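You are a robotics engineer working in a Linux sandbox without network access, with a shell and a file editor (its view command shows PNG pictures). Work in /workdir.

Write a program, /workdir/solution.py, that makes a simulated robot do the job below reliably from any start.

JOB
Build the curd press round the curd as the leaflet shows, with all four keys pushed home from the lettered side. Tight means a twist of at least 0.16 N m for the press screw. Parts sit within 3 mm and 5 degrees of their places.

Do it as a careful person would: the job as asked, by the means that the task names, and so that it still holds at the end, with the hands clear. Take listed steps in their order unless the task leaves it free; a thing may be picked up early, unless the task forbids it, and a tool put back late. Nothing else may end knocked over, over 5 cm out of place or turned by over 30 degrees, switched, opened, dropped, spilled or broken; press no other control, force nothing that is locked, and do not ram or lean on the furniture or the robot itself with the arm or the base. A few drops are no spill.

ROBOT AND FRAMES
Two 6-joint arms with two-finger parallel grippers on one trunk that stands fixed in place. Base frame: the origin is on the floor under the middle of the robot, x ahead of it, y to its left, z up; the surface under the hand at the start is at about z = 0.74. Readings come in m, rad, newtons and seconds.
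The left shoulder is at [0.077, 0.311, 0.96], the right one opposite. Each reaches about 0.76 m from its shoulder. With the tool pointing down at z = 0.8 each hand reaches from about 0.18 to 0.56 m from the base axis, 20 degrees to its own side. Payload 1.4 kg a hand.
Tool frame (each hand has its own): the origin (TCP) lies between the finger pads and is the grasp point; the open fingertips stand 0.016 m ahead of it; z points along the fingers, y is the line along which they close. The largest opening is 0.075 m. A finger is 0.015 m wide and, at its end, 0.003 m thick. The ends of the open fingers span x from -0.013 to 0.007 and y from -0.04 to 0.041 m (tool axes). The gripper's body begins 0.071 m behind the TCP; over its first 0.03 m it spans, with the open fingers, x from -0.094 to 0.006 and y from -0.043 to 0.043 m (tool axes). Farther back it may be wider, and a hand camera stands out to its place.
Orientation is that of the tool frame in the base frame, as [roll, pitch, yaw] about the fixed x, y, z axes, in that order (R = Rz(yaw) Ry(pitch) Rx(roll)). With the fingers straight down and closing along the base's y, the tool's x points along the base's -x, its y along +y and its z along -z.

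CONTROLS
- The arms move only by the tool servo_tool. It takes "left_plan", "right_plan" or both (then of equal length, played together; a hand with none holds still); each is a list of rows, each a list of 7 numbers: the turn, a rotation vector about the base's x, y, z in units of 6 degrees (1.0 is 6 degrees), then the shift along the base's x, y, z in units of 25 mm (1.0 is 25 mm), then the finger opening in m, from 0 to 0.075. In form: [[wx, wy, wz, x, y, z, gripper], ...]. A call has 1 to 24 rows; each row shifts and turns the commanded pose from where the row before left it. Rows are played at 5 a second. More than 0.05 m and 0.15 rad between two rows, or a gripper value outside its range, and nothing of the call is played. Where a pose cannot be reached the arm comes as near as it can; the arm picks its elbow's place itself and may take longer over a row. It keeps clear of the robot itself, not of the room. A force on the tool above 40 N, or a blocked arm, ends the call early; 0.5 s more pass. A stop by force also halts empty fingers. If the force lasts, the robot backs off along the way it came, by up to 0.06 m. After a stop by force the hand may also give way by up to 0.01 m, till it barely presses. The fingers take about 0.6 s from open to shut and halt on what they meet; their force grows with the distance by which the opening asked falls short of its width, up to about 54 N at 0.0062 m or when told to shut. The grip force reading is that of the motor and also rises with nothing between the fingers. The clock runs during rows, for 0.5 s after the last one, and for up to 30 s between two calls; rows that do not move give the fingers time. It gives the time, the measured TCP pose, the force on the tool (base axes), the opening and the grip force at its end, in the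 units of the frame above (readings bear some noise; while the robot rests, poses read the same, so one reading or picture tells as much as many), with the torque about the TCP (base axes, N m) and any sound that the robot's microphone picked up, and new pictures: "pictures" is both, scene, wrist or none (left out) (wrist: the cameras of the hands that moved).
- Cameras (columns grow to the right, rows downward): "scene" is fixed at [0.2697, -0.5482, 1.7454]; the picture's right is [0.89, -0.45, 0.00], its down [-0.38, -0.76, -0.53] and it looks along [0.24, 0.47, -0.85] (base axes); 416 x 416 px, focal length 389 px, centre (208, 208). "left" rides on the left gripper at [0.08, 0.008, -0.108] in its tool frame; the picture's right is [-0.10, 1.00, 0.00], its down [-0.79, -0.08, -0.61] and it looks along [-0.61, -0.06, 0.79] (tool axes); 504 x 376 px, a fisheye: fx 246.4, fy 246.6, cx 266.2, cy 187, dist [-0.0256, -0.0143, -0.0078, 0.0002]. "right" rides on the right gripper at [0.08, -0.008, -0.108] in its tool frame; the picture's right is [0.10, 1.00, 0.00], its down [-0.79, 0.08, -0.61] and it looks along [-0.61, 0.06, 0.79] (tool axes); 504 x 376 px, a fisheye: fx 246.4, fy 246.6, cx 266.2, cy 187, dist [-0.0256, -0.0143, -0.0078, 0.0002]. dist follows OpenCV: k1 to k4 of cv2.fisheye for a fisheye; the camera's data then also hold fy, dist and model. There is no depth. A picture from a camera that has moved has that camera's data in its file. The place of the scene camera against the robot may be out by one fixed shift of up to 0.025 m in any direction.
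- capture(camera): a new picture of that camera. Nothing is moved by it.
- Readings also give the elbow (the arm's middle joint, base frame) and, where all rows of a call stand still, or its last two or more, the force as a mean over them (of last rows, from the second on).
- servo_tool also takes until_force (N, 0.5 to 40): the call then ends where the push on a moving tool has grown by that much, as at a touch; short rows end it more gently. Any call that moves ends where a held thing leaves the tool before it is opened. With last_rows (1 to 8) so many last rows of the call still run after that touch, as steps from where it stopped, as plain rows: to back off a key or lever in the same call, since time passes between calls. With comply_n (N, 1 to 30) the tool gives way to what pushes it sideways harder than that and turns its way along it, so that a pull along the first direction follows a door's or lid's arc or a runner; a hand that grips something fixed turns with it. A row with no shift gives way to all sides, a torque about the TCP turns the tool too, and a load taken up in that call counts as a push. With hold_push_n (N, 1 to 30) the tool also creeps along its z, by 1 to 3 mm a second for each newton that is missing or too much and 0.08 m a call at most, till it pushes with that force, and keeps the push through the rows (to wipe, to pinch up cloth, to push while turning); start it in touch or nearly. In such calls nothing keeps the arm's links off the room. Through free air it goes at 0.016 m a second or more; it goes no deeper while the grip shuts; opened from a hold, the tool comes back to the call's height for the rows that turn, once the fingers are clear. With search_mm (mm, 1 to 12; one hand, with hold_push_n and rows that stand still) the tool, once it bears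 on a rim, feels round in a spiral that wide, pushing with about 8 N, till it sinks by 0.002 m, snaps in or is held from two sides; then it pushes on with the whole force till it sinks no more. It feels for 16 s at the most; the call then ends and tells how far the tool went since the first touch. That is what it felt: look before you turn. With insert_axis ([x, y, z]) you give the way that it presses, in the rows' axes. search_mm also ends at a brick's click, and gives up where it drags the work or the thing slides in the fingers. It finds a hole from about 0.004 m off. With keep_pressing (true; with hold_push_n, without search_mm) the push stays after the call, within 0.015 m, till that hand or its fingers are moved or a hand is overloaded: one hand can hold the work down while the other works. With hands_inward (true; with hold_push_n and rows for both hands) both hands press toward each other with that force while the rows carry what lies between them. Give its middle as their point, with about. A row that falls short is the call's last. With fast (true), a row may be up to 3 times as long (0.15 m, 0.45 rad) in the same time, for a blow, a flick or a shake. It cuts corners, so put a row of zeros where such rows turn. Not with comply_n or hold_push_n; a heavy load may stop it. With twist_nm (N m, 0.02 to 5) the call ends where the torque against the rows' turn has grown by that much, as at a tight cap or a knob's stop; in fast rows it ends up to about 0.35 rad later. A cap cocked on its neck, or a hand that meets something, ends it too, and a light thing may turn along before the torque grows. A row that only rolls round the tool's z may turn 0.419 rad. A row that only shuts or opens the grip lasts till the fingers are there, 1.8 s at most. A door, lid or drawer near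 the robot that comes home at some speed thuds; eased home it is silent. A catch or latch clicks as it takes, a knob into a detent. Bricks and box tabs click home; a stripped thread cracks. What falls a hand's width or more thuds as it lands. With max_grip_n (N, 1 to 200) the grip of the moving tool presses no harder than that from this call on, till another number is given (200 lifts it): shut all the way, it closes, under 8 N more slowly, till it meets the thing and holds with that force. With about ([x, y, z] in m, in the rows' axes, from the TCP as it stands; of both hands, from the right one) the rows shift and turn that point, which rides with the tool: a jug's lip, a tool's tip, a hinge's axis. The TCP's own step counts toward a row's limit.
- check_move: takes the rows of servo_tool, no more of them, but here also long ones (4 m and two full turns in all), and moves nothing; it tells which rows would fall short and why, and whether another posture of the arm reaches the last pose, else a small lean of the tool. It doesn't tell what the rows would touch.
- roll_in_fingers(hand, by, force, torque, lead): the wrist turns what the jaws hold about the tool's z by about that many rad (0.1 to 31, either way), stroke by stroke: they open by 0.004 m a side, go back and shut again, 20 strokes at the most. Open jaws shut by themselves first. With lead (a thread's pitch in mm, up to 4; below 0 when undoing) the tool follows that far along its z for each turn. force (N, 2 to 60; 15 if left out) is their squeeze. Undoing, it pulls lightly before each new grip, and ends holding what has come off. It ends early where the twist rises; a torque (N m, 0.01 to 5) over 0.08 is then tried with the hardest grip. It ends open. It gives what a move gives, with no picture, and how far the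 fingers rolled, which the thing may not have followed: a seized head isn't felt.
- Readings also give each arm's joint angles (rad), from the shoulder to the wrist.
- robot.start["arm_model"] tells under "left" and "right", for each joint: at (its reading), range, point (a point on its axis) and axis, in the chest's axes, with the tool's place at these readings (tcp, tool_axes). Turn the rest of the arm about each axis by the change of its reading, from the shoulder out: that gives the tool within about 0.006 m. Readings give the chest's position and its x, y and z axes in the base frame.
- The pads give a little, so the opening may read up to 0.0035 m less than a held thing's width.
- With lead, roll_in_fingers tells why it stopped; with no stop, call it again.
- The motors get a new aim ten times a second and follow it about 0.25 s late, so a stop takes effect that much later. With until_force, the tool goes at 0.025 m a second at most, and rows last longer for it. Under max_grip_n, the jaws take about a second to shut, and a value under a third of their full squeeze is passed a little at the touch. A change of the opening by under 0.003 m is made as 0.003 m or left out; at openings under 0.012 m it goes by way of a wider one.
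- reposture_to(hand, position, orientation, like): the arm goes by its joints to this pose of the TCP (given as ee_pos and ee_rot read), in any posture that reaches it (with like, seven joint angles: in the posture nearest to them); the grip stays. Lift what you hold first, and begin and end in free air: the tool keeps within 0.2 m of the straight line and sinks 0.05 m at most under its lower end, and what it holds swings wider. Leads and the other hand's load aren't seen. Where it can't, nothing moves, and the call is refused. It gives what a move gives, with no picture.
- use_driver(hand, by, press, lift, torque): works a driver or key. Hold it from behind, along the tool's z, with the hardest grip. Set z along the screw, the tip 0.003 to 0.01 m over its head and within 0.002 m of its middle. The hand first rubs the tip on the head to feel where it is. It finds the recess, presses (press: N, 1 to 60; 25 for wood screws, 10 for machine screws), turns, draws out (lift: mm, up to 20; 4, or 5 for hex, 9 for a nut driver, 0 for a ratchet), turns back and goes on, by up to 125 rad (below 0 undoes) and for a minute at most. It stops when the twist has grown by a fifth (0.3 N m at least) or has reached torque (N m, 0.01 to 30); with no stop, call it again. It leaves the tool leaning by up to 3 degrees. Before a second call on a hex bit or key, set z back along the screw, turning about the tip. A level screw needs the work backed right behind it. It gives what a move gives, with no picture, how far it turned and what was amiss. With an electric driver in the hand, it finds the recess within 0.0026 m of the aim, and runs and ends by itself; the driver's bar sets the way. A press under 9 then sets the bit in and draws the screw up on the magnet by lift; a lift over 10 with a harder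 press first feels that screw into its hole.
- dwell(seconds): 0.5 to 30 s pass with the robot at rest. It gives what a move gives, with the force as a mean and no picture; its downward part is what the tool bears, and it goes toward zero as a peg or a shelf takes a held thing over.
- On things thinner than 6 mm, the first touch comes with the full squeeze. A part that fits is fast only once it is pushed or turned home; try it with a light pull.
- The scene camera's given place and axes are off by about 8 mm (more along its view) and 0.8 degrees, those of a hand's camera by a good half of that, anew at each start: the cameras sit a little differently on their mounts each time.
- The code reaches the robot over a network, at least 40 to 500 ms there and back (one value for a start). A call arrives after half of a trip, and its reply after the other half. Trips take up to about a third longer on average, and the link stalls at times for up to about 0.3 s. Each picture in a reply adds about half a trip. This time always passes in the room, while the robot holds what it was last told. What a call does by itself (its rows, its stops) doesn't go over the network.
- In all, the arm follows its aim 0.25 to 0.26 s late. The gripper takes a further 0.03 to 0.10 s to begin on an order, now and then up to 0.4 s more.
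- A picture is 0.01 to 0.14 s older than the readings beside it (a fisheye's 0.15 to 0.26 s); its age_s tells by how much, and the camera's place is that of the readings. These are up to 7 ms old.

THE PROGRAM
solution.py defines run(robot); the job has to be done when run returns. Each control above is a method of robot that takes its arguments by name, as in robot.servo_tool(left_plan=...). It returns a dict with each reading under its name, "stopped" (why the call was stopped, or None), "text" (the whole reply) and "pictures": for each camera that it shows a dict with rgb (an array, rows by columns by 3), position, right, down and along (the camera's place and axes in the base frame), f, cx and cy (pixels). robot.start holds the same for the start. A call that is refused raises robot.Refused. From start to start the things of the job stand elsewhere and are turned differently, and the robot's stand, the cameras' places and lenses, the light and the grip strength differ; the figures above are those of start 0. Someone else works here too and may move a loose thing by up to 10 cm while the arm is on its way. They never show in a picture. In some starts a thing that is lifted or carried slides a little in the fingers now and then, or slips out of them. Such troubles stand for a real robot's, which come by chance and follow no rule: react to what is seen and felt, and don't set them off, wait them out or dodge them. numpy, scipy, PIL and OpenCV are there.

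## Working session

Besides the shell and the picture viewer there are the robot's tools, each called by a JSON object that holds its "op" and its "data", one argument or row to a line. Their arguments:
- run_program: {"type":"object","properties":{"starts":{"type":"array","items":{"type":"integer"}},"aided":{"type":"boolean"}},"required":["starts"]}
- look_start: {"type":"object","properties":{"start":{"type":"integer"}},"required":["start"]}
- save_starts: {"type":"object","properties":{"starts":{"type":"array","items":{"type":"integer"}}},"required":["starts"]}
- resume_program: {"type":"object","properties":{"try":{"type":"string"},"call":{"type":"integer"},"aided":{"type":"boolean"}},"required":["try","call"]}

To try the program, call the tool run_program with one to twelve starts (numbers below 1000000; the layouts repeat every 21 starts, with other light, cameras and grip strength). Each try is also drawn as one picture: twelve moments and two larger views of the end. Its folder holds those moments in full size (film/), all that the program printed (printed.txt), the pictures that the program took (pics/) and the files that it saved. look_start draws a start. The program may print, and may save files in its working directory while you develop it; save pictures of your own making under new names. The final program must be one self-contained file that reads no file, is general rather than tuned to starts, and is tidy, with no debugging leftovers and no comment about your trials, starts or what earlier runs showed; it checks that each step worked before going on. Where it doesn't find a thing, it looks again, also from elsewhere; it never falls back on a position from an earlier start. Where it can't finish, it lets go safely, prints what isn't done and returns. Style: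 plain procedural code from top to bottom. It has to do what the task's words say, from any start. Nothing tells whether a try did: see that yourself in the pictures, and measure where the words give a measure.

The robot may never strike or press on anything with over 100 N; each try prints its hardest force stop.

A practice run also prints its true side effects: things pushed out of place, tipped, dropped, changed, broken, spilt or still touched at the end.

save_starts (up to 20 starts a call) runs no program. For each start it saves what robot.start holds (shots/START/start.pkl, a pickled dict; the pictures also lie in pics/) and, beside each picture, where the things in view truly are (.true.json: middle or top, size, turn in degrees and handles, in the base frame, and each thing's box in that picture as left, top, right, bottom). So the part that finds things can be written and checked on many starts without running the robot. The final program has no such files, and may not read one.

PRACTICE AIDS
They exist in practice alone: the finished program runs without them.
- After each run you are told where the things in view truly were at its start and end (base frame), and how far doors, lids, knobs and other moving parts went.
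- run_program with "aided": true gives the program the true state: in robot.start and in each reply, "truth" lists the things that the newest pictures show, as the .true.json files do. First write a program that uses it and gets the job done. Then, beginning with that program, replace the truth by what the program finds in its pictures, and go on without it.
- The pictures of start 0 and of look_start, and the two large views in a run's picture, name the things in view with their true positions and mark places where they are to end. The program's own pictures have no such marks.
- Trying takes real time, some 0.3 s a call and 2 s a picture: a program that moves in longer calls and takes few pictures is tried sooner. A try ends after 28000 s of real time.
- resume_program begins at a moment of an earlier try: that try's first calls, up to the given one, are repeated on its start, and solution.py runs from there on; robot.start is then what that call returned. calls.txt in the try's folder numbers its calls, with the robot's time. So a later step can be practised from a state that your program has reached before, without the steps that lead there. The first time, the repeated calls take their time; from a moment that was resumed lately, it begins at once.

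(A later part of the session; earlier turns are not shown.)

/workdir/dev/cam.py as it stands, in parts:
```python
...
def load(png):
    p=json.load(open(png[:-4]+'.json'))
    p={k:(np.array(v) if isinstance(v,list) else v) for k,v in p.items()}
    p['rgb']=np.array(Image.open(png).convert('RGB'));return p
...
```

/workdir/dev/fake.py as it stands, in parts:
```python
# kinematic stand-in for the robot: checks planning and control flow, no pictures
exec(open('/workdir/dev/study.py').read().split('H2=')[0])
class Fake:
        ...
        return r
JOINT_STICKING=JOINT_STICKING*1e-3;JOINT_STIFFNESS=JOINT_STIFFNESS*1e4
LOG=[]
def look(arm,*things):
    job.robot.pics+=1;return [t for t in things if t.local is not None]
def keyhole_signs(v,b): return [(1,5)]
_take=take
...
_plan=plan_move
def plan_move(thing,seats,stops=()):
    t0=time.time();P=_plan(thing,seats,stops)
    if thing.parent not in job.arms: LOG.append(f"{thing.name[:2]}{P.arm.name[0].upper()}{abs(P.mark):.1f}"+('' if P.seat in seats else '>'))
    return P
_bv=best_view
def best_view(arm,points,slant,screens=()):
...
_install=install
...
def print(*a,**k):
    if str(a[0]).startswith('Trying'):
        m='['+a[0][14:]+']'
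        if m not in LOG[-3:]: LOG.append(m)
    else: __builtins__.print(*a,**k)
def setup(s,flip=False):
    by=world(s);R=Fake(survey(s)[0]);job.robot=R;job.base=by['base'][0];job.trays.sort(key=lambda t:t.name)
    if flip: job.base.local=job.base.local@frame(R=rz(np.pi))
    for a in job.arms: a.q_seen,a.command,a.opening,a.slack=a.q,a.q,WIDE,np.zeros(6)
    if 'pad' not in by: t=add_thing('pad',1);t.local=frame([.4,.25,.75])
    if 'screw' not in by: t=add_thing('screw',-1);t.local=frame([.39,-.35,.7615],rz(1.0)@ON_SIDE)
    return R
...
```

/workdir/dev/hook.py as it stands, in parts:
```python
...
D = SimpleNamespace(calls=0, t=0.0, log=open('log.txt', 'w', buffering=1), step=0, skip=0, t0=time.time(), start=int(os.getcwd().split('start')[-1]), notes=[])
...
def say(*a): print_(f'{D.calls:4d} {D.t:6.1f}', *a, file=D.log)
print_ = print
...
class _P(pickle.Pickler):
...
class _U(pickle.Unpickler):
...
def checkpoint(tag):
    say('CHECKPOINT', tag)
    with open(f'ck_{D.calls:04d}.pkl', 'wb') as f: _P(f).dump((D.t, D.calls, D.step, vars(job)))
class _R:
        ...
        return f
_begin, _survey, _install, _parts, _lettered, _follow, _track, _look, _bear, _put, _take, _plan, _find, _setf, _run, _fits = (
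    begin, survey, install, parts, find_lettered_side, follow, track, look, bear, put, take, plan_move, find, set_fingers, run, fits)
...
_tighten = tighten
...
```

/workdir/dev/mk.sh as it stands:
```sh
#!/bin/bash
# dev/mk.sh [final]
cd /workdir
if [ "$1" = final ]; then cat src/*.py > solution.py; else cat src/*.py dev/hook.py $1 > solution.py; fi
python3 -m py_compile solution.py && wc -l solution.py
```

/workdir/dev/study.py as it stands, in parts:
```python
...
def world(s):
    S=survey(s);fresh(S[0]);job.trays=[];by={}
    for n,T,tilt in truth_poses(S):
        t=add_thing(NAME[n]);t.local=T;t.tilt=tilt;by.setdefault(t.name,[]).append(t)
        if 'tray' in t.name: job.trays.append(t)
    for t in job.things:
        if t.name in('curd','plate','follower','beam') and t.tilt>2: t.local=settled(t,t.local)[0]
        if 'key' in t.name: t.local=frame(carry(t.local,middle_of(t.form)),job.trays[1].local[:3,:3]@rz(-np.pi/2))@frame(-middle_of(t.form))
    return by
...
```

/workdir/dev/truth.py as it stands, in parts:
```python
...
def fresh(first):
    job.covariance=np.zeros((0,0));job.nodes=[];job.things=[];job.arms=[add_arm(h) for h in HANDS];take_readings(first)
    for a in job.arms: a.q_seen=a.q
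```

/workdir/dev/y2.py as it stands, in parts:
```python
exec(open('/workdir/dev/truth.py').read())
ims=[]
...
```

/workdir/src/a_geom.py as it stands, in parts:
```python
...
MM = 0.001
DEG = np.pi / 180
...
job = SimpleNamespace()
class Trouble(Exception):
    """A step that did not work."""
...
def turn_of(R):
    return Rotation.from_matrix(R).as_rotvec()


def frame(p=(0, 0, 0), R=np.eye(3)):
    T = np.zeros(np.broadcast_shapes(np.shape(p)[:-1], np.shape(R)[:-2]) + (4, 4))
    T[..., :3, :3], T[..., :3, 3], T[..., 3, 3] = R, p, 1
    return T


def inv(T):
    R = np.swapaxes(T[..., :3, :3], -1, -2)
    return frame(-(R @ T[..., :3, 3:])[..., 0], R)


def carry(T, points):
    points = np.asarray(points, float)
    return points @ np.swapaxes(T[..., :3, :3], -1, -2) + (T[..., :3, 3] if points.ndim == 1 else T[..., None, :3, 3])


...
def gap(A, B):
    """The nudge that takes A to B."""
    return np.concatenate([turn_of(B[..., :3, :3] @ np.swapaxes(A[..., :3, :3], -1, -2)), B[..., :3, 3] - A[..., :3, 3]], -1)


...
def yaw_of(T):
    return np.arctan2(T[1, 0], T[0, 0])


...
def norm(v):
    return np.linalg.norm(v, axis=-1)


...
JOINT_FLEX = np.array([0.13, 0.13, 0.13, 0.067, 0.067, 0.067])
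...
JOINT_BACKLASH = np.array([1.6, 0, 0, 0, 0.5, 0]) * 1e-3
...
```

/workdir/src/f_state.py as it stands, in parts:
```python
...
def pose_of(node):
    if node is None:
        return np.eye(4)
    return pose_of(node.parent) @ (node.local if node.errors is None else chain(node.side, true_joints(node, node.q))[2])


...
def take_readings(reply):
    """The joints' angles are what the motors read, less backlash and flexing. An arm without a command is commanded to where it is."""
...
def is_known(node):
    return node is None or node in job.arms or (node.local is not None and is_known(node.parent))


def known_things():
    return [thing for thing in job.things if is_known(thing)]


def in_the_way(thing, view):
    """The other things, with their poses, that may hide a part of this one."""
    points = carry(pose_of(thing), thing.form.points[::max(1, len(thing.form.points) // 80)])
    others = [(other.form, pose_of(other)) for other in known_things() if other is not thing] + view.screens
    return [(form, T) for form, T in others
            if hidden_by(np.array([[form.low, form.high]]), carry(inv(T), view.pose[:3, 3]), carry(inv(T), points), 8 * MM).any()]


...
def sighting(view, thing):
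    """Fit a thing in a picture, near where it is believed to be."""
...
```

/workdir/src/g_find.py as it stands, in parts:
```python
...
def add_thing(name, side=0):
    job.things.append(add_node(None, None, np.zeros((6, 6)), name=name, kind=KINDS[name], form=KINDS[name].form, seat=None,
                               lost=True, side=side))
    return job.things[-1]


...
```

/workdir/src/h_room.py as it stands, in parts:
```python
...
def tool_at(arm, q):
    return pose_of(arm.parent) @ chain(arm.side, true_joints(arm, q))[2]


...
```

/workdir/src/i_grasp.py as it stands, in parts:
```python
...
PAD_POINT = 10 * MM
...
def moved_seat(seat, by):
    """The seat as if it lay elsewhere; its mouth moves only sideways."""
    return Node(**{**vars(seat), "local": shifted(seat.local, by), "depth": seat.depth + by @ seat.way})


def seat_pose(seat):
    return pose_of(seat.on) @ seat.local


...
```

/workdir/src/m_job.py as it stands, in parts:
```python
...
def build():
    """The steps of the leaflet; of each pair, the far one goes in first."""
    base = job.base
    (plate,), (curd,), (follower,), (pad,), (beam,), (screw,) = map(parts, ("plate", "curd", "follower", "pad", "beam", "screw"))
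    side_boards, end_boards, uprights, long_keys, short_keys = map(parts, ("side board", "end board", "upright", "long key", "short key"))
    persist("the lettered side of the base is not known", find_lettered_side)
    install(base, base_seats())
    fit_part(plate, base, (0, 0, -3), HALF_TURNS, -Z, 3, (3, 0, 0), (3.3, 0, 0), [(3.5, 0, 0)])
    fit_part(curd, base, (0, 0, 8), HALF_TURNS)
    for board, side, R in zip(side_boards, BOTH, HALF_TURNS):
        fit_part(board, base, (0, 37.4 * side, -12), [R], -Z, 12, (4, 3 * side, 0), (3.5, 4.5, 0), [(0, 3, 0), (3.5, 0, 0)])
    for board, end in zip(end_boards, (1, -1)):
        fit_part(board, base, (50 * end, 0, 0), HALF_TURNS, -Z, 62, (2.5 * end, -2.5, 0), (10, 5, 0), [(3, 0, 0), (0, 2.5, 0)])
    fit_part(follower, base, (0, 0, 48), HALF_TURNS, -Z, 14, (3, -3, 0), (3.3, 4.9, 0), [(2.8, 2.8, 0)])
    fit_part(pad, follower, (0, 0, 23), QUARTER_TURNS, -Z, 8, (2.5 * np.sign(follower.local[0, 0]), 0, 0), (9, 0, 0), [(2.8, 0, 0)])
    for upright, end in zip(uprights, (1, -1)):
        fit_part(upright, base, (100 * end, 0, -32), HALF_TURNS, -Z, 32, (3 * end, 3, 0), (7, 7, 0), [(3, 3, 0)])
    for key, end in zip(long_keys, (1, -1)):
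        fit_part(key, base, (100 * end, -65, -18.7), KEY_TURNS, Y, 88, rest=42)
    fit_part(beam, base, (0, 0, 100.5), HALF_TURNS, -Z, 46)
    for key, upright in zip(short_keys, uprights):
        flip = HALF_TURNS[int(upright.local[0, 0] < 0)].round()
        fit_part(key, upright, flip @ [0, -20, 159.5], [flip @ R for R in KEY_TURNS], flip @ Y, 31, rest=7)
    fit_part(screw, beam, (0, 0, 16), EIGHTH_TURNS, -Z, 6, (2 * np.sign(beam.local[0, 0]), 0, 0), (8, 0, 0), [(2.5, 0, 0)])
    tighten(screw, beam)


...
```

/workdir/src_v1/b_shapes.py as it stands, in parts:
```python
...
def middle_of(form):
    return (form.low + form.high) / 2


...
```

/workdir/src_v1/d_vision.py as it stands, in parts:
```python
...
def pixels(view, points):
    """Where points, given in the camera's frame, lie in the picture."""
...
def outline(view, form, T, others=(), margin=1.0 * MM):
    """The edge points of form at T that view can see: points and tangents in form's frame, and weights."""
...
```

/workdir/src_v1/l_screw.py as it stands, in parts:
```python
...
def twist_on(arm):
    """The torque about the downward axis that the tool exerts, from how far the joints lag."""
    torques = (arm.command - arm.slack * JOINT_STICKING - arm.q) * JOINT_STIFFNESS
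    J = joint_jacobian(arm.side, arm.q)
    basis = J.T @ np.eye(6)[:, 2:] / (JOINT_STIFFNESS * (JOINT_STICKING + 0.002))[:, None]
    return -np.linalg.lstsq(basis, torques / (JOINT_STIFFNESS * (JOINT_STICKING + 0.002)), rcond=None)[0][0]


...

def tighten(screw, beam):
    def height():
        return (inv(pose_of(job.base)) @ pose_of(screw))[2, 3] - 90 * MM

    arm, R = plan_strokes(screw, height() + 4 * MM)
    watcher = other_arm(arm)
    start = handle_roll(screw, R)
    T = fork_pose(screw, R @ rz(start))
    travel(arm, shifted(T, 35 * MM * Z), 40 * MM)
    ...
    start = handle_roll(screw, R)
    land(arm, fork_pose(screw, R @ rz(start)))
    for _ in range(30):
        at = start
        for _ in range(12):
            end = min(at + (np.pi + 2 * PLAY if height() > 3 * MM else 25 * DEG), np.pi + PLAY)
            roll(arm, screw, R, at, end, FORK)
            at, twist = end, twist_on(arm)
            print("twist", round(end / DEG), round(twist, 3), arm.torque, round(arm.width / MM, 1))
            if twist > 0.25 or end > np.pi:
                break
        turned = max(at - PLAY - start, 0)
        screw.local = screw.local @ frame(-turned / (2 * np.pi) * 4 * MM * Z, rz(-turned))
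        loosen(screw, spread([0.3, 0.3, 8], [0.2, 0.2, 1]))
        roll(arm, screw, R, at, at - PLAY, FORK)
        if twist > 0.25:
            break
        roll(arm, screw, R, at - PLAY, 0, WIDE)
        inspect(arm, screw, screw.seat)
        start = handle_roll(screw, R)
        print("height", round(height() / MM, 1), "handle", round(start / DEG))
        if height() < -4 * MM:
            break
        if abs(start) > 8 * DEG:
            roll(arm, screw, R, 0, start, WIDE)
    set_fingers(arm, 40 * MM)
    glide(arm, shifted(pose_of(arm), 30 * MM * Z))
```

```bash
cd /workdir && python3 - <<'E'
import re
s=open('src/l_screw.py').read()
s=s.replace('''            print("twist", round(end / DEG), round(twist, 3), arm.torque, round(arm.width / MM, 1))\n''','')
s=s.replace('''        print("height", round(height() / MM, 1), "handle", round(start / DEG))\n''','')
s=s.replace('def tighten(screw, beam):','def tighten(screw):')
open('src/l_screw.py','w').write(s)
s=open('src/m_job.py').read()
s=s.replace('tighten(screw, beam)','tighten(screw)')
open('src/m_job.py','w').write(s)

s=open('dev/hook.py').read()
head=s[:s.index('_begin, _survey')]
body='''_begin, _survey, _install, _parts, _lettered, _follow, _track, _look, _bear, _put, _take, _plan, _find, _setf, _run, _fits, _poke, _isin, _tighten, _roll, _insert = (
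    begin, survey, install, parts, find_lettered_side, follow, track, look, bear, put, take, plan_move, find, set_fingers, run, fits, poke, is_in, tighten, roll, insert)
_NAMES = {'base': 'press base', 'plate': 'drain plate', 'curd': 'curd block', 'side board': 'grooved board', 'follower': 'press follower', 'pad': 'thrust pad',
          'upright': 'press upright', 'beam': 'press beam', 'screw': 'press screw'}
D.truth = {}; D.thing = None
def _wanted(step):
    todo = D.cfg.get('steps', {}).get(str(D.start), D.cfg.get('default'))
    if todo is None or step == 1: return True
    if step > max(todo): raise Trouble('dev stop')
    return step in todo
def begin(robot):
    _begin(_R(robot)); job.memo = {}
    if robot.start['time'] > 0:
        best = None
        for f in sorted(glob.glob(f'/workdir/runs/*_start{D.start}/ck_*.pkl')):
            c = _U(open(f, 'rb')).load()
            if abs(c[0] - robot.start['time']) < 0.06 and np.abs(c[3]['arms'][0].read - job.arms[0].read).max() + np.abs(c[3]['arms'][1].read - job.arms[1].read).max() < 0.004: best = c
        r = job.robot; D.t, D.calls, D.skip, state = best
        vars(job).update(state); job.robot = r; take_readings(robot.start); say('RESUMED')
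def survey():
    if not D.skip: _survey()
def parts(name):
    if name not in job.memo: job.memo[name] = _parts(name)
    return job.memo[name]
def find_lettered_side():
    if D.step >= D.skip:
        _lettered(); say('LETTERED yaw', round(yaw_of(job.base.local) / DEG))
    return True
def install(thing, seats):
    D.step += 1
    if D.step < D.skip or not _wanted(D.step): return
    say('=====', D.step, thing.name); checkpoint('install'); t = D.t; D.thing = thing
    try: _install(thing, seats)
    finally: D.notes.append(f'{thing.name[:2]}{D.t - t:.0f}')
def put(arm, seat):
    checkpoint('put'); D.seat = seat; _put(arm, seat)
def poke(key):
    checkpoint('poke'); D.seat = moved_seat(key.seat, key.seat.way * key.seat.rest); _poke(key)
def plan_move(thing, seats):
    P = _plan(thing, seats); T = pose_of(thing) @ P.grasp.tool[0]
    say('plan', thing.name, P.arm.name, round(P.mark, 2), 'direct' if P.seat in seats else 'staging', 'pt', carry(P.grasp.gripped[0], PAD_POINT * Z) / MM,
        'lean', round(np.arccos(-T[2, 2]) / DEG), 'skew', round(norm(gap(P.grasp.tool[0], P.grasp.gripped[0])[:3]) / DEG), 'seat', (seat_pose(P.seat)[:3, 3] / MM).round())
    return P
def follow(arm, path, pace=1.0):
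    try: _follow(arm, path, pace)
    finally:
        e = gap(tool_at(arm, path[-1]), tool_at(arm, arm.q))
        say('move', arm.name[0], 'at', pose_of(arm)[:3, 3].round(3) * 1000, 'len', round(norm(gap(*tool_at(arm, path[[0, -1]]))[3:]) / MM), 'err', (e[3:] / MM).round(1), 'w', round(arm.width / MM, 1))
def set_fingers(arm, opening, **o):
    q = arm.q; _setf(arm, opening, **o); say('fingers', arm.name[0], round(opening / MM, 1), '->', round(arm.width / MM, 1), 'F', D.last[arm.name + '_gripper_force'], 'moved', (gap(tool_at(arm, q), pose_of(arm))[3:] / MM).round(1))
def rel(thing, seat):
    e = gap(seat_pose(seat) @ frame(seat.foot), pose_of(thing) @ frame(seat.foot)); R = pose_of(seat.on)[:3, :3].T
    return f'foot {(R @ e[3:] / MM).round(1)} rot {(R @ e[:3] / DEG).round(1)}'
def bear(arm, point, *stages):
    thing = arm.held; _bear(arm, point, *stages); seat = D.seat
    toe = pose_of(seat.on)[:3, :3].T @ (carry(pose_of(thing), seat.toe) - carry(seat_pose(seat), seat.toe)) / MM
    say(' ', sys._getframe(1).f_code.co_name, len(stages), rel(thing, seat), f'toe {toe.round(1)}' * bool(point is seat.toe), 'F', (pose_of(seat.on)[:3, :3].T @ (stages[-1][1] * np.ones(3))).round(1))
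def fits(thing, seat):
    r = _fits(thing, seat); say('fits', r, rel(thing, seat)); return r
def is_in(thing, seat):
    r = _isin(thing, seat); say('is_in', r, rel(thing, seat)); return r
def track(view, thing):
    T = inv(pose_of(view.camera)) @ pose_of(thing); f = sighting(view, thing); r = _track(view, thing)
    view.pose = pose_of(view.camera); e = gap(view.pose @ T @ frame(middle_of(thing.form)), pose_of(thing) @ frame(middle_of(thing.form)))
    if thing is D.thing or thing is job.base or (f.length > 60 and (not r or norm(e[3:]) > 1.5 * MM)):
        D.seen.append(f'{thing.name[:6]}{"" if r else "!"} {f.score:.2f}/{f.length:.0f}/{f.strain:.0f} d{norm(e[3:]) / MM:.1f},{norm(e[:3]) / DEG:.1f}')
    return r
def draw(view, name):
    view.pose = pose_of(view.camera); im = cv2.resize(view.rgb, None, fx=2, fy=2, interpolation=cv2.INTER_CUBIC)
    for t in known_things():
        p, _, _ = outline(view, t.form, pose_of(t), in_the_way(t, view))
        for u, v in ((pixels(view, carry(inv(view.pose) @ pose_of(t), p)) + .5) * 2).astype(int):
            im[v, u] = (255, 0, 255) if t.parent in job.arms else (0, 255, 255)
    cv2.imwrite(f'v/{D.calls:04d}{name}.jpg', im[:620, :, ::-1], [cv2.IMWRITE_JPEG_QUALITY, 92, cv2.IMWRITE_JPEG_SAMPLING_FACTOR, cv2.IMWRITE_JPEG_SAMPLING_FACTOR_444])
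def _truth_line(thing):
    L = D.last.get('truth') or []
    for t in L:
        if t['name'] == 'press base': D.tbase = t
    if thing is None or not is_known(thing) or not hasattr(D, 'tbase') or not is_known(job.base): return ''
    B = pose_of(job.base); mid = carry(pose_of(thing), middle_of(thing.form))
    ts = [t for t in L if t['name'] == _NAMES.get(thing.name, thing.name)]
    if not ts: return 'T?'
    t = min(ts, key=lambda t: norm(np.array(t['centre']) - mid))
    if thing is job.base or norm(mid - B[:3, 3]) > 0.22: return f'T d{((np.array(t["centre"]) - mid) / MM).round()} tilt {t["tilt"]} yaw {t["yaw"]}'
    true = (B[:3, :3].T @ (np.array(t['centre']) - D.tbase['centre'])) / MM - [0, 0, 22.5]
    return f'T {true.round(1)} est {(carry(inv(B), mid) / MM).round(1)} tilt {t["tilt"]} yaw {t["yaw"] - D.tbase["yaw"]}'
def look(arm, *things):
    D.seen = []
    if D.cfg.get('states'):
        with open(f'v/{D.calls + 1:04d}.pkl', 'wb') as f: _P(f).dump((D.t, D.calls, D.step, vars(job)))
    r = _look(arm, *things); say('look', arm.name[0], ' | '.join(D.seen), _truth_line(D.thing) if 'truth' in D.last else ''); draw(arm.view, arm.name[0])
    if arm.held is not None: say('   in hand', (arm.held.local[:3, 3] / MM).round(1), (turn_of(arm.held.local[:3, :3] @ D.__dict__.get('R0', np.eye(3)).T) / DEG).round(1))
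    return r
def take(arm, thing, grasp):
    D.R0 = inv(grasp.gripped[0])[:3, :3]; _take(arm, thing, grasp)
def find(thing, views, region, least=0.37, count=6):
    r = _find(thing, views, region, least, count); say('find', thing.name, r, round(thing.mark, 2), r and (carry(pose_of(thing), middle_of(thing.form)) / MM).round()); return r
def run(robot):
    try: _run(robot)
    except Exception:
        say(traceback.format_exc()); print_(traceback.format_exc()[-600:])
    print_(' '.join(D.notes), f'calls {D.calls} t {D.t:.0f} real {time.time() - D.t0:.0f}')
def tighten(screw):
    D.step += 1; _wanted(D.step); say('=====', D.step, 'tighten'); checkpoint('tighten'); D.thing = screw; return _tighten(screw)
def roll(arm, screw, R, start, end, opening):
    _roll(arm, screw, R, start, end, opening)
    say('roll', round(start / DEG), round(end / DEG), 'w', round(arm.width / MM, 1), 'twist', round(twist_on(arm), 3), 'ft', D.last[arm.name + '_ft_torque'], 'lag', ((arm.command - arm.q) * 1000).round())
'''
open('dev/hook.py','w').write(head+body)

s=open('dev/truth.py').read()
s=s.replace("job.things=[];","job.things=[];job.built=[];")
open('dev/truth.py','w').write(s)
s=open('dev/study.py').read()
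s=s.replace("t.local=T;t.tilt","t.local=T;t.lost=False;t.tilt")
open('dev/study.py','w').write(s)
s=open('dev/fake.py').read()
s=s.replace(",stops=()","").replace(",stops)",")").replace("t.local is not None]","is_known(t)]")
s=s.replace("t=add_thing('pad',1);","t=add_thing('pad',1);t.lost=False;").replace("t=add_thing('screw',-1);","t=add_thing('screw',-1);t.lost=False;")
s=s.replace("JOINT_STICKING=JOINT_STICKING*1e-3;","JOINT_FLEX=JOINT_FLEX*0;JOINT_BACKLASH=JOINT_BACKLASH*0;JOINT_STICKING=JOINT_STICKING*1e-3;")
s=s.replace("_bv=best_view","_poke=poke\ndef poke(key):\n    job.robot.width=0;_poke(key);LOG.append('poke')\n_bv=best_view")
open('dev/fake.py','w').write(s)
E
dev/mk.sh && time python3 dev/fake.py 0
```

```text
2358 solution.py
0 baL0.0 plL0.3 w4.7 cuL0.0 w4.2 siL0.2 w4.7 siL0.3 w4.8 enL0.2 w3.7 enL0.2 w3.2 foL0.0 w4.4 paL0.5 w5.5 upR2.6 w3.8 upR0.3 w3.6 loR0.2 w4.4 poke loR0.2 w4.1 poke beR0.2 w5.2 shR1.0> shR0.5 w3.4 poke shR0.1 w3.8 poke scR0.5 w2.8 w5.0 | 1021s 414c 236p cpu48
real	0m49.263s
user	0m47.942s
sys	0m0.767s
```

```bash
cd /workdir && cat > dev/cfg.json <<'E'
{"tries":4,"states":true,"steps":{"0":[2,3,4,5,6,7,8,9],"1":[4,5,6,7],"2":[2,3,4,5,6,7,8,9],"3":[2,3,8,9],"4":[10,11,12,13,14,15,16],"5":[10,11,14,15,16],"6":[10,11,14,17,18],"7":[10,11,14,17,18]}}
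E
dev/mk.sh; df -h /workdir | tail -1
```

```text
2358 solution.py
/dev/vda        252G  3.3G   78G   4% /
```

{"op": "run_program", "data": {
  "starts": [0,1,2,3,4,5,6,7],
  "aided": true
}}

```text
start 0: the program ran to its end; ended at 731 s after 328 calls; force stops 0; side effects: none; picture: runs/016_start0/film.png
truly, at the start (base frame, m): press base middle [0.459, -0.004, 0.762], turned -20.0 degrees; drain plate middle [0.423, 0.424, 0.755], turned -87.0 degrees; curd block middle [0.325, 0.465, 0.77], turned 42.0 degrees; grooved board middle [0.546, 0.411, 0.787], turned -87.0 degrees; end board middle [0.554, 0.256, 0.781], turned -87.0 degrees; press upright middle [0.484, -0.261, 0.763], turned 99.0 degrees; grooved board middle [0.491, 0.408, 0.787], turned -87.0 degrees; end board middle [0.5, 0.253, 0.781], turned -87.0 degrees; press upright middle [0.433, -0.254, 0.763], turned 99.0 degrees; long key middle [0.368, -0.167, 0.758], turned -97.0 degrees; long key middle [0.362, -0.217, 0.758], turned -97.0 degrees; short key middle [0.333, -0.263, 0.758], turned -97.0 degrees; short key middle [0.327, -0.313, 0.758], turned -97.0 degrees; press follower middle [0.406, 0.301, 0.765], turned -87.0 degrees; thrust pad middle [0.352, 0.25, 0.759], turned -32.0 degrees; press beam middle [0.552, -0.352, 0.761], turned 68.0 degrees
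truly, at the end (base frame, m): press base middle [0.426, -0.005, 0.762], turned -17.0 degrees; curd block middle [0.429, -0.006, 0.813], turned -17.0 degrees; grooved board middle [0.437, 0.032, 0.81], turned 163.0 degrees; end board middle [0.378, 0.01, 0.816], turned -107.0 degrees; press upright middle [0.484, -0.261, 0.763], turned 99.0 degrees; grooved board middle [0.415, -0.041, 0.81], turned -17.0 degrees; end board middle [0.474, -0.019, 0.816], turned -107.0 degrees; press upright middle [0.433, -0.254, 0.763], turned 99.0 degrees; long key middle [0.368, -0.167, 0.758], turned -97.0 degrees; long key middle [0.362, -0.217, 0.758], turned -97.0 degrees; short key middle [0.333, -0.263, 0.758], turned -97.0 degrees; short key middle [0.327, -0.313, 0.758], turned -97.0 degrees; press follower middle [0.426, -0.003, 0.848], turned 163.0 degrees; thrust pad middle [0.427, -0.002, 0.866], turned 133.0 degrees; press beam middle [0.552, -0.352, 0.761], turned 68.0 degrees; press screw middle [0.42, -0.415, 0.762], turned 20.0 degrees
[325] The press is not finished: dev stop
ba40 pl166 cu66 si58 si56 en74 en80 fo60 pa67 calls 328 t 730 real 1985

start 1: the program ran to its end; ended at 380 s after 187 calls; force stops 0; side effects: none; picture: runs/016_start1/film.png
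truly, at the start (base frame, m): press base middle [0.503, 0.082, 0.762], turned 44.0 degrees; drain plate middle [0.468, 0.47, 0.755], turned -90.0 degrees; curd block middle [0.345, 0.388, 0.77], turned 3.0 degrees; grooved board middle [0.59, 0.45, 0.787], turned -90.0 degrees; end board middle [0.59, 0.295, 0.781], turned -90.0 degrees; press upright middle [0.531, -0.231, 0.763], turned 89.0 degrees; grooved board middle [0.535, 0.45, 0.787], turned -90.0 degrees; end board middle [0.535, 0.295, 0.781], turned -90.0 degrees; press upright middle [0.48, -0.22, 0.763], turned 89.0 degrees; long key middle [0.425, -0.126, 0.758], turned -103.0 degrees; long key middle [0.414, -0.175, 0.758], turned -103.0 degrees; short key middle [0.38, -0.219, 0.758], turned -103.0 degrees; short key middle [0.369, -0.267, 0.758], turned -103.0 degrees; press follower middle [0.423, 0.271, 0.765], turned 3.0 degrees; thrust pad middle [0.642, 0.296, 0.749], turned 61.0 degrees; press beam middle [0.579, -0.279, 0.761], turned -103.0 degrees
truly, at the end (base frame, m): press base middle [0.415, -0.011, 0.762], turned -19.0 degrees; drain plate middle [0.468, 0.469, 0.755], turned -91.0 degrees; curd block middle [0.344, 0.389, 0.77], turned 2.0 degrees; grooved board middle [0.428, 0.024, 0.81], turned 161.0 degrees; end board middle [0.587, 0.292, 0.781], turned -91.0 degrees; press upright middle [0.531, -0.231, 0.763], turned 89.0 degrees; grooved board middle [0.403, -0.046, 0.81], turned -19.0 degrees; end board middle [0.378, 0.147, 0.771], turned -111.0 degrees; press upright middle [0.48, -0.22, 0.763], turned 89.0 degrees; long key middle [0.425, -0.126, 0.758], turned -103.0 degrees; long key middle [0.414, -0.175, 0.758], turned -103.0 degrees; short key middle [0.38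, -0.219, 0.758], turned -103.0 degrees; short key middle [0.369, -0.267, 0.758], turned -103.0 degrees; thrust pad middle [0.642, 0.296, 0.749], turned 61.0 degrees; press beam middle [0.579, -0.279, 0.761], turned -103.0 degrees; press screw middle [0.393, -0.353, 0.762], turned 105.0 degrees
[176] The press is not finished: the end board could not be put in its place
ba38 si47 si48 en178 calls 187 t 380 real 1093

start 2: the program ran to its end; ended at 782 s after 371 calls; force stops 0; side effects: none; picture: runs/016_start2/film.png
truly, at the start (base frame, m): press base middle [0.47, -0.054, 0.762], turned 27.0 degrees; drain plate middle [0.49, 0.343, 0.755], turned -95.0 degrees; curd block middle [0.366, 0.372, 0.77], turned 23.0 degrees; grooved board middle [0.61, 0.312, 0.787], turned -95.0 degrees; end board middle [0.596, 0.157, 0.781], turned -95.0 degrees; press upright middle [0.556, -0.371, 0.763], turned 98.0 degrees; grooved board middle [0.555, 0.317, 0.787], turned -95.0 degrees; end board middle [0.541, 0.162, 0.781], turned -95.0 degrees; press upright middle [0.504, -0.363, 0.763], turned 98.0 degrees; long key middle [0.443, -0.273, 0.758], turned -99.0 degrees; long key middle [0.435, -0.323, 0.758], turned -99.0 degrees; short key middle [0.404, -0.368, 0.758], turned -99.0 degrees; short key middle [0.396, -0.418, 0.758], turned -99.0 degrees; press follower middle [0.4, 0.127, 0.765], turned -25.0 degrees; thrust pad middle [0.634, 0.106, 0.749], turned 20.0 degrees; press beam middle [0.606, -0.416, 0.761], turned -99.0 degrees
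truly, at the end (base frame, m): press base middle [0.418, -0.013, 0.762], turned -15.0 degrees; drain plate middle [0.418, -0.013, 0.787], turned 165.0 degrees; curd block middle [0.416, -0.013, 0.813], turned -14.0 degrees; grooved board middle [0.428, 0.026, 0.811], turned 165.0 degrees; end board middle [0.594, 0.157, 0.781], turned -95.0 degrees; press upright middle [0.556, -0.371, 0.763], turned 98.0 degrees; grooved board middle [0.408, -0.052, 0.811], turned -15.0 degrees; end board middle [0.467, -0.024, 0.827], turned -105.0 degrees; press upright middle [0.504, -0.363, 0.763], turned 98.0 degrees; long key middle [0.443, -0.273, 0.758], turned -99.0 degrees; long key middle [0.435, -0.323, 0.758], turned -99.0 degrees; short key middle [0.404, -0.368, 0.758], turned -99.0 degrees; short key middle [0.396, -0.418, 0.758], turned -99.0 degrees; press follower middle [0.398, 0.127, 0.765], turned -25.0 degrees; thrust pad middle [0.634, 0.106, 0.749], turned 20.0 degrees; press beam middle [0.606, -0.416, 0.761], turned -99.0 degrees
[369] The press is not finished: the end board could not be put in its place
ba38 pl61 cu42 si56 si47 en480 calls 371 t 782 real 2336

start 3: the program ran to its end; ended at 366 s after 169 calls; force stops 0; side effects: none; picture: runs/016_start3/film.png
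truly, at the start (base frame, m): press base middle [0.533, 0.044, 0.762], turned 18.0 degrees; drain plate middle [0.468, 0.42, 0.755], turned -90.0 degrees; curd block middle [0.328, 0.397, 0.767], turned -85.0 degrees; grooved board middle [0.59, 0.4, 0.787], turned -90.0 degrees; end board middle [0.59, 0.245, 0.781], turned -90.0 degrees; press upright middle [0.551, -0.288, 0.763], turned 90.0 degrees; grooved board middle [0.535, 0.4, 0.787], turned -90.0 degrees; end board middle [0.535, 0.245, 0.781], turned -90.0 degrees; press upright middle [0.5, -0.282, 0.763], turned 90.0 degrees; long key middle [0.435, -0.194, 0.758], turned -97.0 degrees; long key middle [0.429, -0.243, 0.758], turned -97.0 degrees; short key middle [0.4, -0.29, 0.758], turned -97.0 degrees; short key middle [0.394, -0.34, 0.758], turned -97.0 degrees; press follower middle [0.451, 0.193, 0.765], turned 180.0 degrees; thrust pad middle [0.65, 0.291, 0.749], turned -91.0 degrees; press beam middle [0.603, -0.331, 0.761], turned -97.0 degrees
truly, at the end (base frame, m): press base middle [0.419, 0.01, 0.762], turned -14.0 degrees; drain plate middle [0.419, 0.01, 0.787], turned 166.0 degrees; curd block middle [0.418, 0.01, 0.813], turned -14.0 degrees; grooved board middle [0.59, 0.4, 0.787], turned -90.0 degrees; end board middle [0.59, 0.245, 0.781], turned -90.0 degrees; press upright middle [0.551, -0.288, 0.763], turned 90.0 degrees; grooved board middle [0.535, 0.4, 0.787], turned -90.0 degrees; end board middle [0.535, 0.245, 0.781], turned -90.0 degrees; press upright middle [0.5, -0.282, 0.763], turned 90.0 degrees; long key middle [0.435, -0.194, 0.758], turned -97.0 degrees; long key middle [0.429, -0.243, 0.758], turned -97.0 degrees; short key middle [0.4, -0.29, 0.758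], turned -97.0 degrees; short key middle [0.394, -0.34, 0.758], turned -97.0 degrees; press follower middle [0.419, 0.01, 0.848], turned -14.0 degrees; thrust pad middle [0.65, 0.291, 0.749], turned -91.0 degrees; press beam middle [0.603, -0.331, 0.761], turned -97.0 degrees
[166] The press is not finished: the pad could not be put in its place
ba33 pl68 cu42 fo142 pa0 calls 169 t 366 real 999

start 4: the program ran to its end; ended at 562 s after 284 calls; force stops 0; side effects: none; picture: runs/016_start4/film.png
truly, at the start (base frame, m): press base middle [0.512, -0.022, 0.762], turned -85.0 degrees; drain plate middle [0.469, 0.373, 0.755], turned 4.0 degrees; curd block middle [0.361, 0.361, 0.77], turned -95.0 degrees; grooved board middle [0.61, 0.352, 0.787], turned -89.0 degrees; end board middle [0.613, 0.197, 0.781], turned -89.0 degrees; press upright middle [0.546, -0.303, 0.763], turned 96.0 degrees; grooved board middle [0.555, 0.351, 0.787], turned -89.0 degrees; end board middle [0.558, 0.196, 0.781], turned -89.0 degrees; press upright middle [0.494, -0.301, 0.763], turned 96.0 degrees; long key middle [0.422, -0.219, 0.758], turned -92.0 degrees; long key middle [0.42, -0.269, 0.758], turned -92.0 degrees; short key middle [0.395, -0.318, 0.758], turned -92.0 degrees; short key middle [0.393, -0.368, 0.758], turned -92.0 degrees; press follower middle [0.492, 0.213, 0.765], turned -66.0 degrees; thrust pad middle [0.398, 0.168, 0.759], turned -49.0 degrees; press beam middle [0.601, -0.342, 0.761], turned -92.0 degrees
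truly, at the end (base frame, m): press base middle [0.417, 0.002, 0.762], turned -15.0 degrees; drain plate middle [0.469, 0.373, 0.755], turned 4.0 degrees; curd block middle [0.361, 0.361, 0.77], turned -95.0 degrees; grooved board middle [0.61, 0.352, 0.787], turned -89.0 degrees; end board middle [0.613, 0.197, 0.781], turned -89.0 degrees; press upright middle [0.398, -0.123, 0.753], turned 1.0 degrees; grooved board middle [0.555, 0.351, 0.787], turned -89.0 degrees; end board middle [0.558, 0.196, 0.781], turned -89.0 degrees; press upright middle [0.514, -0.024, 0.841], turned -15.0 degrees; long key middle [0.422, -0.219, 0.758], turned -92.0 degrees; long key middle [0.42, -0.269, 0.758], turned -92.0 degrees; short key middle [0.395, -0.318, 0.758], turned -92.0 degrees; short key middle [0.393, -0.368, 0.758], turned -92.0 degrees; press follower middle [0.492, 0.213, 0.765], turned -66.0 degrees; thrust pad middle [0.398, 0.168, 0.759], turned -49.0 degrees; press beam middle [0.601, -0.342, 0.761], turned -92.0 degrees
[273] The press is not finished: the upright could not be put in its place
ba40 up55 up382 calls 284 t 562 real 1578

start 5: the program ran to its end; ended at 377 s after 200 calls; force stops 0; side effects: none; picture: runs/016_start5/film.png
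truly, at the start (base frame, m): press base middle [0.508, -0.048, 0.762], turned 14.0 degrees; drain plate middle [0.477, 0.316, 0.755], turned 73.0 degrees; curd block middle [0.385, 0.333, 0.77], turned -93.0 degrees; grooved board middle [0.592, 0.303, 0.787], turned -93.0 degrees; end board middle [0.584, 0.148, 0.781], turned -93.0 degrees; press upright middle [0.521, -0.325, 0.763], turned 89.0 degrees; grooved board middle [0.537, 0.306, 0.787], turned -93.0 degrees; end board middle [0.529, 0.151, 0.781], turned -93.0 degrees; press upright middle [0.47, -0.317, 0.763], turned 89.0 degrees; long key middle [0.408, -0.227, 0.758], turned -99.0 degrees; long key middle [0.4, -0.276, 0.758], turned -99.0 degrees; short key middle [0.37, -0.322, 0.758], turned -99.0 degrees; short key middle [0.362, -0.372, 0.758], turned -99.0 degrees; press follower middle [0.465, 0.113, 0.765], turned 89.0 degrees; thrust pad middle [0.369, 0.15, 0.759], turned 73.0 degrees; press beam middle [0.601, -0.441, 0.757], turned 81.0 degrees
truly, at the end (base frame, m): press base middle [0.417, -0.027, 0.762], turned -16.0 degrees; drain plate middle [0.477, 0.316, 0.755], turned 73.0 degrees; curd block middle [0.385, 0.333, 0.77], turned -93.0 degrees; grooved board middle [0.592, 0.303, 0.787], turned -93.0 degrees; end board middle [0.584, 0.148, 0.781], turned -93.0 degrees; press upright middle [0.32, 0.0, 0.841], turned -16.0 degrees; grooved board middle [0.537, 0.306, 0.787], turned -93.0 degrees; end board middle [0.529, 0.151, 0.781], turned -93.0 degrees; press upright middle [0.513, -0.054, 0.841], turned -16.0 degrees; long key middle [0.409, -0.23, 0.758], turned -99.0 degrees; long key middle [0.401, -0.279, 0.758], turned -99.0 degrees; short key middle [0.317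, -0.01, 0.911], turned -16.0 degrees; short key middle [0.51, -0.064, 0.911], turned -15.0 degrees; press follower middle [0.465, 0.113, 0.765], turned 89.0 degrees; thrust pad middle [0.369, 0.15, 0.759], turned 73.0 degrees; press beam middle [0.416, -0.027, 0.896], turned 164.0 degrees
[198] The press is not finished: dev stop
ba28 up50 up59 be64 sh58 sh65 calls 200 t 376 real 1076

start 6: the program ran to its end; ended at 401 s after 178 calls; force stops 0; side effects: none; picture: runs/016_start6/film.png
truly, at the start (base frame, m): press base middle [0.572, -0.02, 0.762], turned 7.0 degrees; drain plate middle [0.481, 0.382, 0.755], turned 85.0 degrees; curd block middle [0.365, 0.367, 0.77], turned -144.0 degrees; grooved board middle [0.59, 0.3, 0.787], turned -90.0 degrees; end board middle [0.59, 0.145, 0.781], turned -90.0 degrees; press upright middle [0.551, -0.371, 0.763], turned 93.0 degrees; grooved board middle [0.535, 0.3, 0.787], turned -90.0 degrees; end board middle [0.535, 0.145, 0.781], turned -90.0 degrees; press upright middle [0.499, -0.366, 0.763], turned 93.0 degrees; long key middle [0.432, -0.28, 0.758], turned -96.0 degrees; long key middle [0.427, -0.329, 0.758], turned -96.0 degrees; short key middle [0.399, -0.377, 0.758], turned -96.0 degrees; short key middle [0.394, -0.427, 0.758], turned -96.0 degrees; press follower middle [0.438, 0.113, 0.765], turned -7.0 degrees; press beam middle [0.604, -0.413, 0.761], turned -96.0 degrees; press screw middle [0.38, -0.504, 0.782], turned 44.0 degrees
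truly, at the end (base frame, m): press base middle [0.417, -0.019, 0.762], turned -16.0 degrees; drain plate middle [0.481, 0.382, 0.755], turned 85.0 degrees; curd block middle [0.365, 0.367, 0.77], turned -144.0 degrees; grooved board middle [0.59, 0.3, 0.787], turned -90.0 degrees; end board middle [0.59, 0.145, 0.781], turned -90.0 degrees; press upright middle [0.321, 0.008, 0.841], turned -16.0 degrees; grooved board middle [0.535, 0.3, 0.787], turned -90.0 degrees; end board middle [0.535, 0.145, 0.781], turned -90.0 degrees; press upright middle [0.514, -0.047, 0.841], turned -16.0 degrees; long key middle [0.432, -0.28, 0.758], turned -96.0 degrees; long key middle [0.427, -0.329, 0.758], turned -96.0 degrees; short key middle [0.399, -0.377, 0.758], turned -96.0 degrees; short key middle [0.394, -0.427, 0.758], turned -96.0 degrees; press follower middle [0.438, 0.113, 0.765], turned -7.0 degrees; thrust pad middle [0.641, 0.167, 0.749], turned 90.0 degrees; press beam middle [0.417, -0.019, 0.896], turned 164.0 degrees
[176] The press is not finished: the right arm was stopped: stopped in row 4 (right hand): the held thing left the tool; the commanded pose is now the measured one
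ba32 up57 up97 be81 sc58 calls 178 t 400 real 1108

start 7: the program ran to its end; ended at 327 s after 160 calls; force stops 0; side effects: none; picture: runs/016_start7/film.png
truly, at the start (base frame, m): press base middle [0.428, 0.044, 0.762], turned 32.0 degrees; drain plate middle [0.407, 0.459, 0.755], turned 25.0 degrees; curd block middle [0.303, 0.488, 0.77], turned 70.0 degrees; grooved board middle [0.542, 0.41, 0.787], turned -92.0 degrees; end board middle [0.536, 0.255, 0.781], turned -92.0 degrees; press upright middle [0.47, -0.233, 0.763], turned 101.0 degrees; grooved board middle [0.487, 0.412, 0.787], turned -92.0 degrees; end board middle [0.481, 0.257, 0.781], turned -92.0 degrees; press upright middle [0.418, -0.231, 0.763], turned 101.0 degrees; long key middle [0.347, -0.149, 0.758], turned -92.0 degrees; long key middle [0.345, -0.199, 0.758], turned -92.0 degrees; short key middle [0.319, -0.248, 0.758], turned -92.0 degrees; short key middle [0.317, -0.298, 0.758], turned -92.0 degrees; press follower middle [0.409, 0.263, 0.765], turned 164.0 degrees; thrust pad middle [0.582, 0.304, 0.749], turned 137.0 degrees; press beam middle [0.526, -0.272, 0.761], turned -92.0 degrees
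truly, at the end (base frame, m): press base middle [0.424, 0.003, 0.762], turned -15.0 degrees; drain plate middle [0.407, 0.459, 0.755], turned 25.0 degrees; curd block middle [0.303, 0.488, 0.77], turned 70.0 degrees; grooved board middle [0.542, 0.41, 0.787], turned -92.0 degrees; end board middle [0.536, 0.255, 0.781], turned -92.0 degrees; press upright middle [0.325, 0.029, 0.841], turned -15.0 degrees; grooved board middle [0.487, 0.412, 0.787], turned -92.0 degrees; end board middle [0.481, 0.257, 0.781], turned -92.0 degrees; press upright middle [0.518, -0.023, 0.841], turned -15.0 degrees; long key middle [0.347, -0.149, 0.758], turned -92.0 degrees; long key middle [0.345, -0.199, 0.758], turned -92.0 degrees; short key middle [0.319, -0.248, 0.758], turned -92.0 degrees; short key middle [0.317, -0.298, 0.758], turned -92.0 degrees; press follower middle [0.409, 0.263, 0.765], turned 164.0 degrees; thrust pad middle [0.582, 0.304, 0.749], turned 137.0 degrees; press beam middle [0.42, 0.004, 0.904], turned -15.0 degrees
[158] The press is not finished: the left arm was stopped: stopped in row 17 (left hand): the held thing left the tool; the commanded pose is now the measured one
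ba38 up54 up60 be57 sc47 calls 160 t 327 real 915
```

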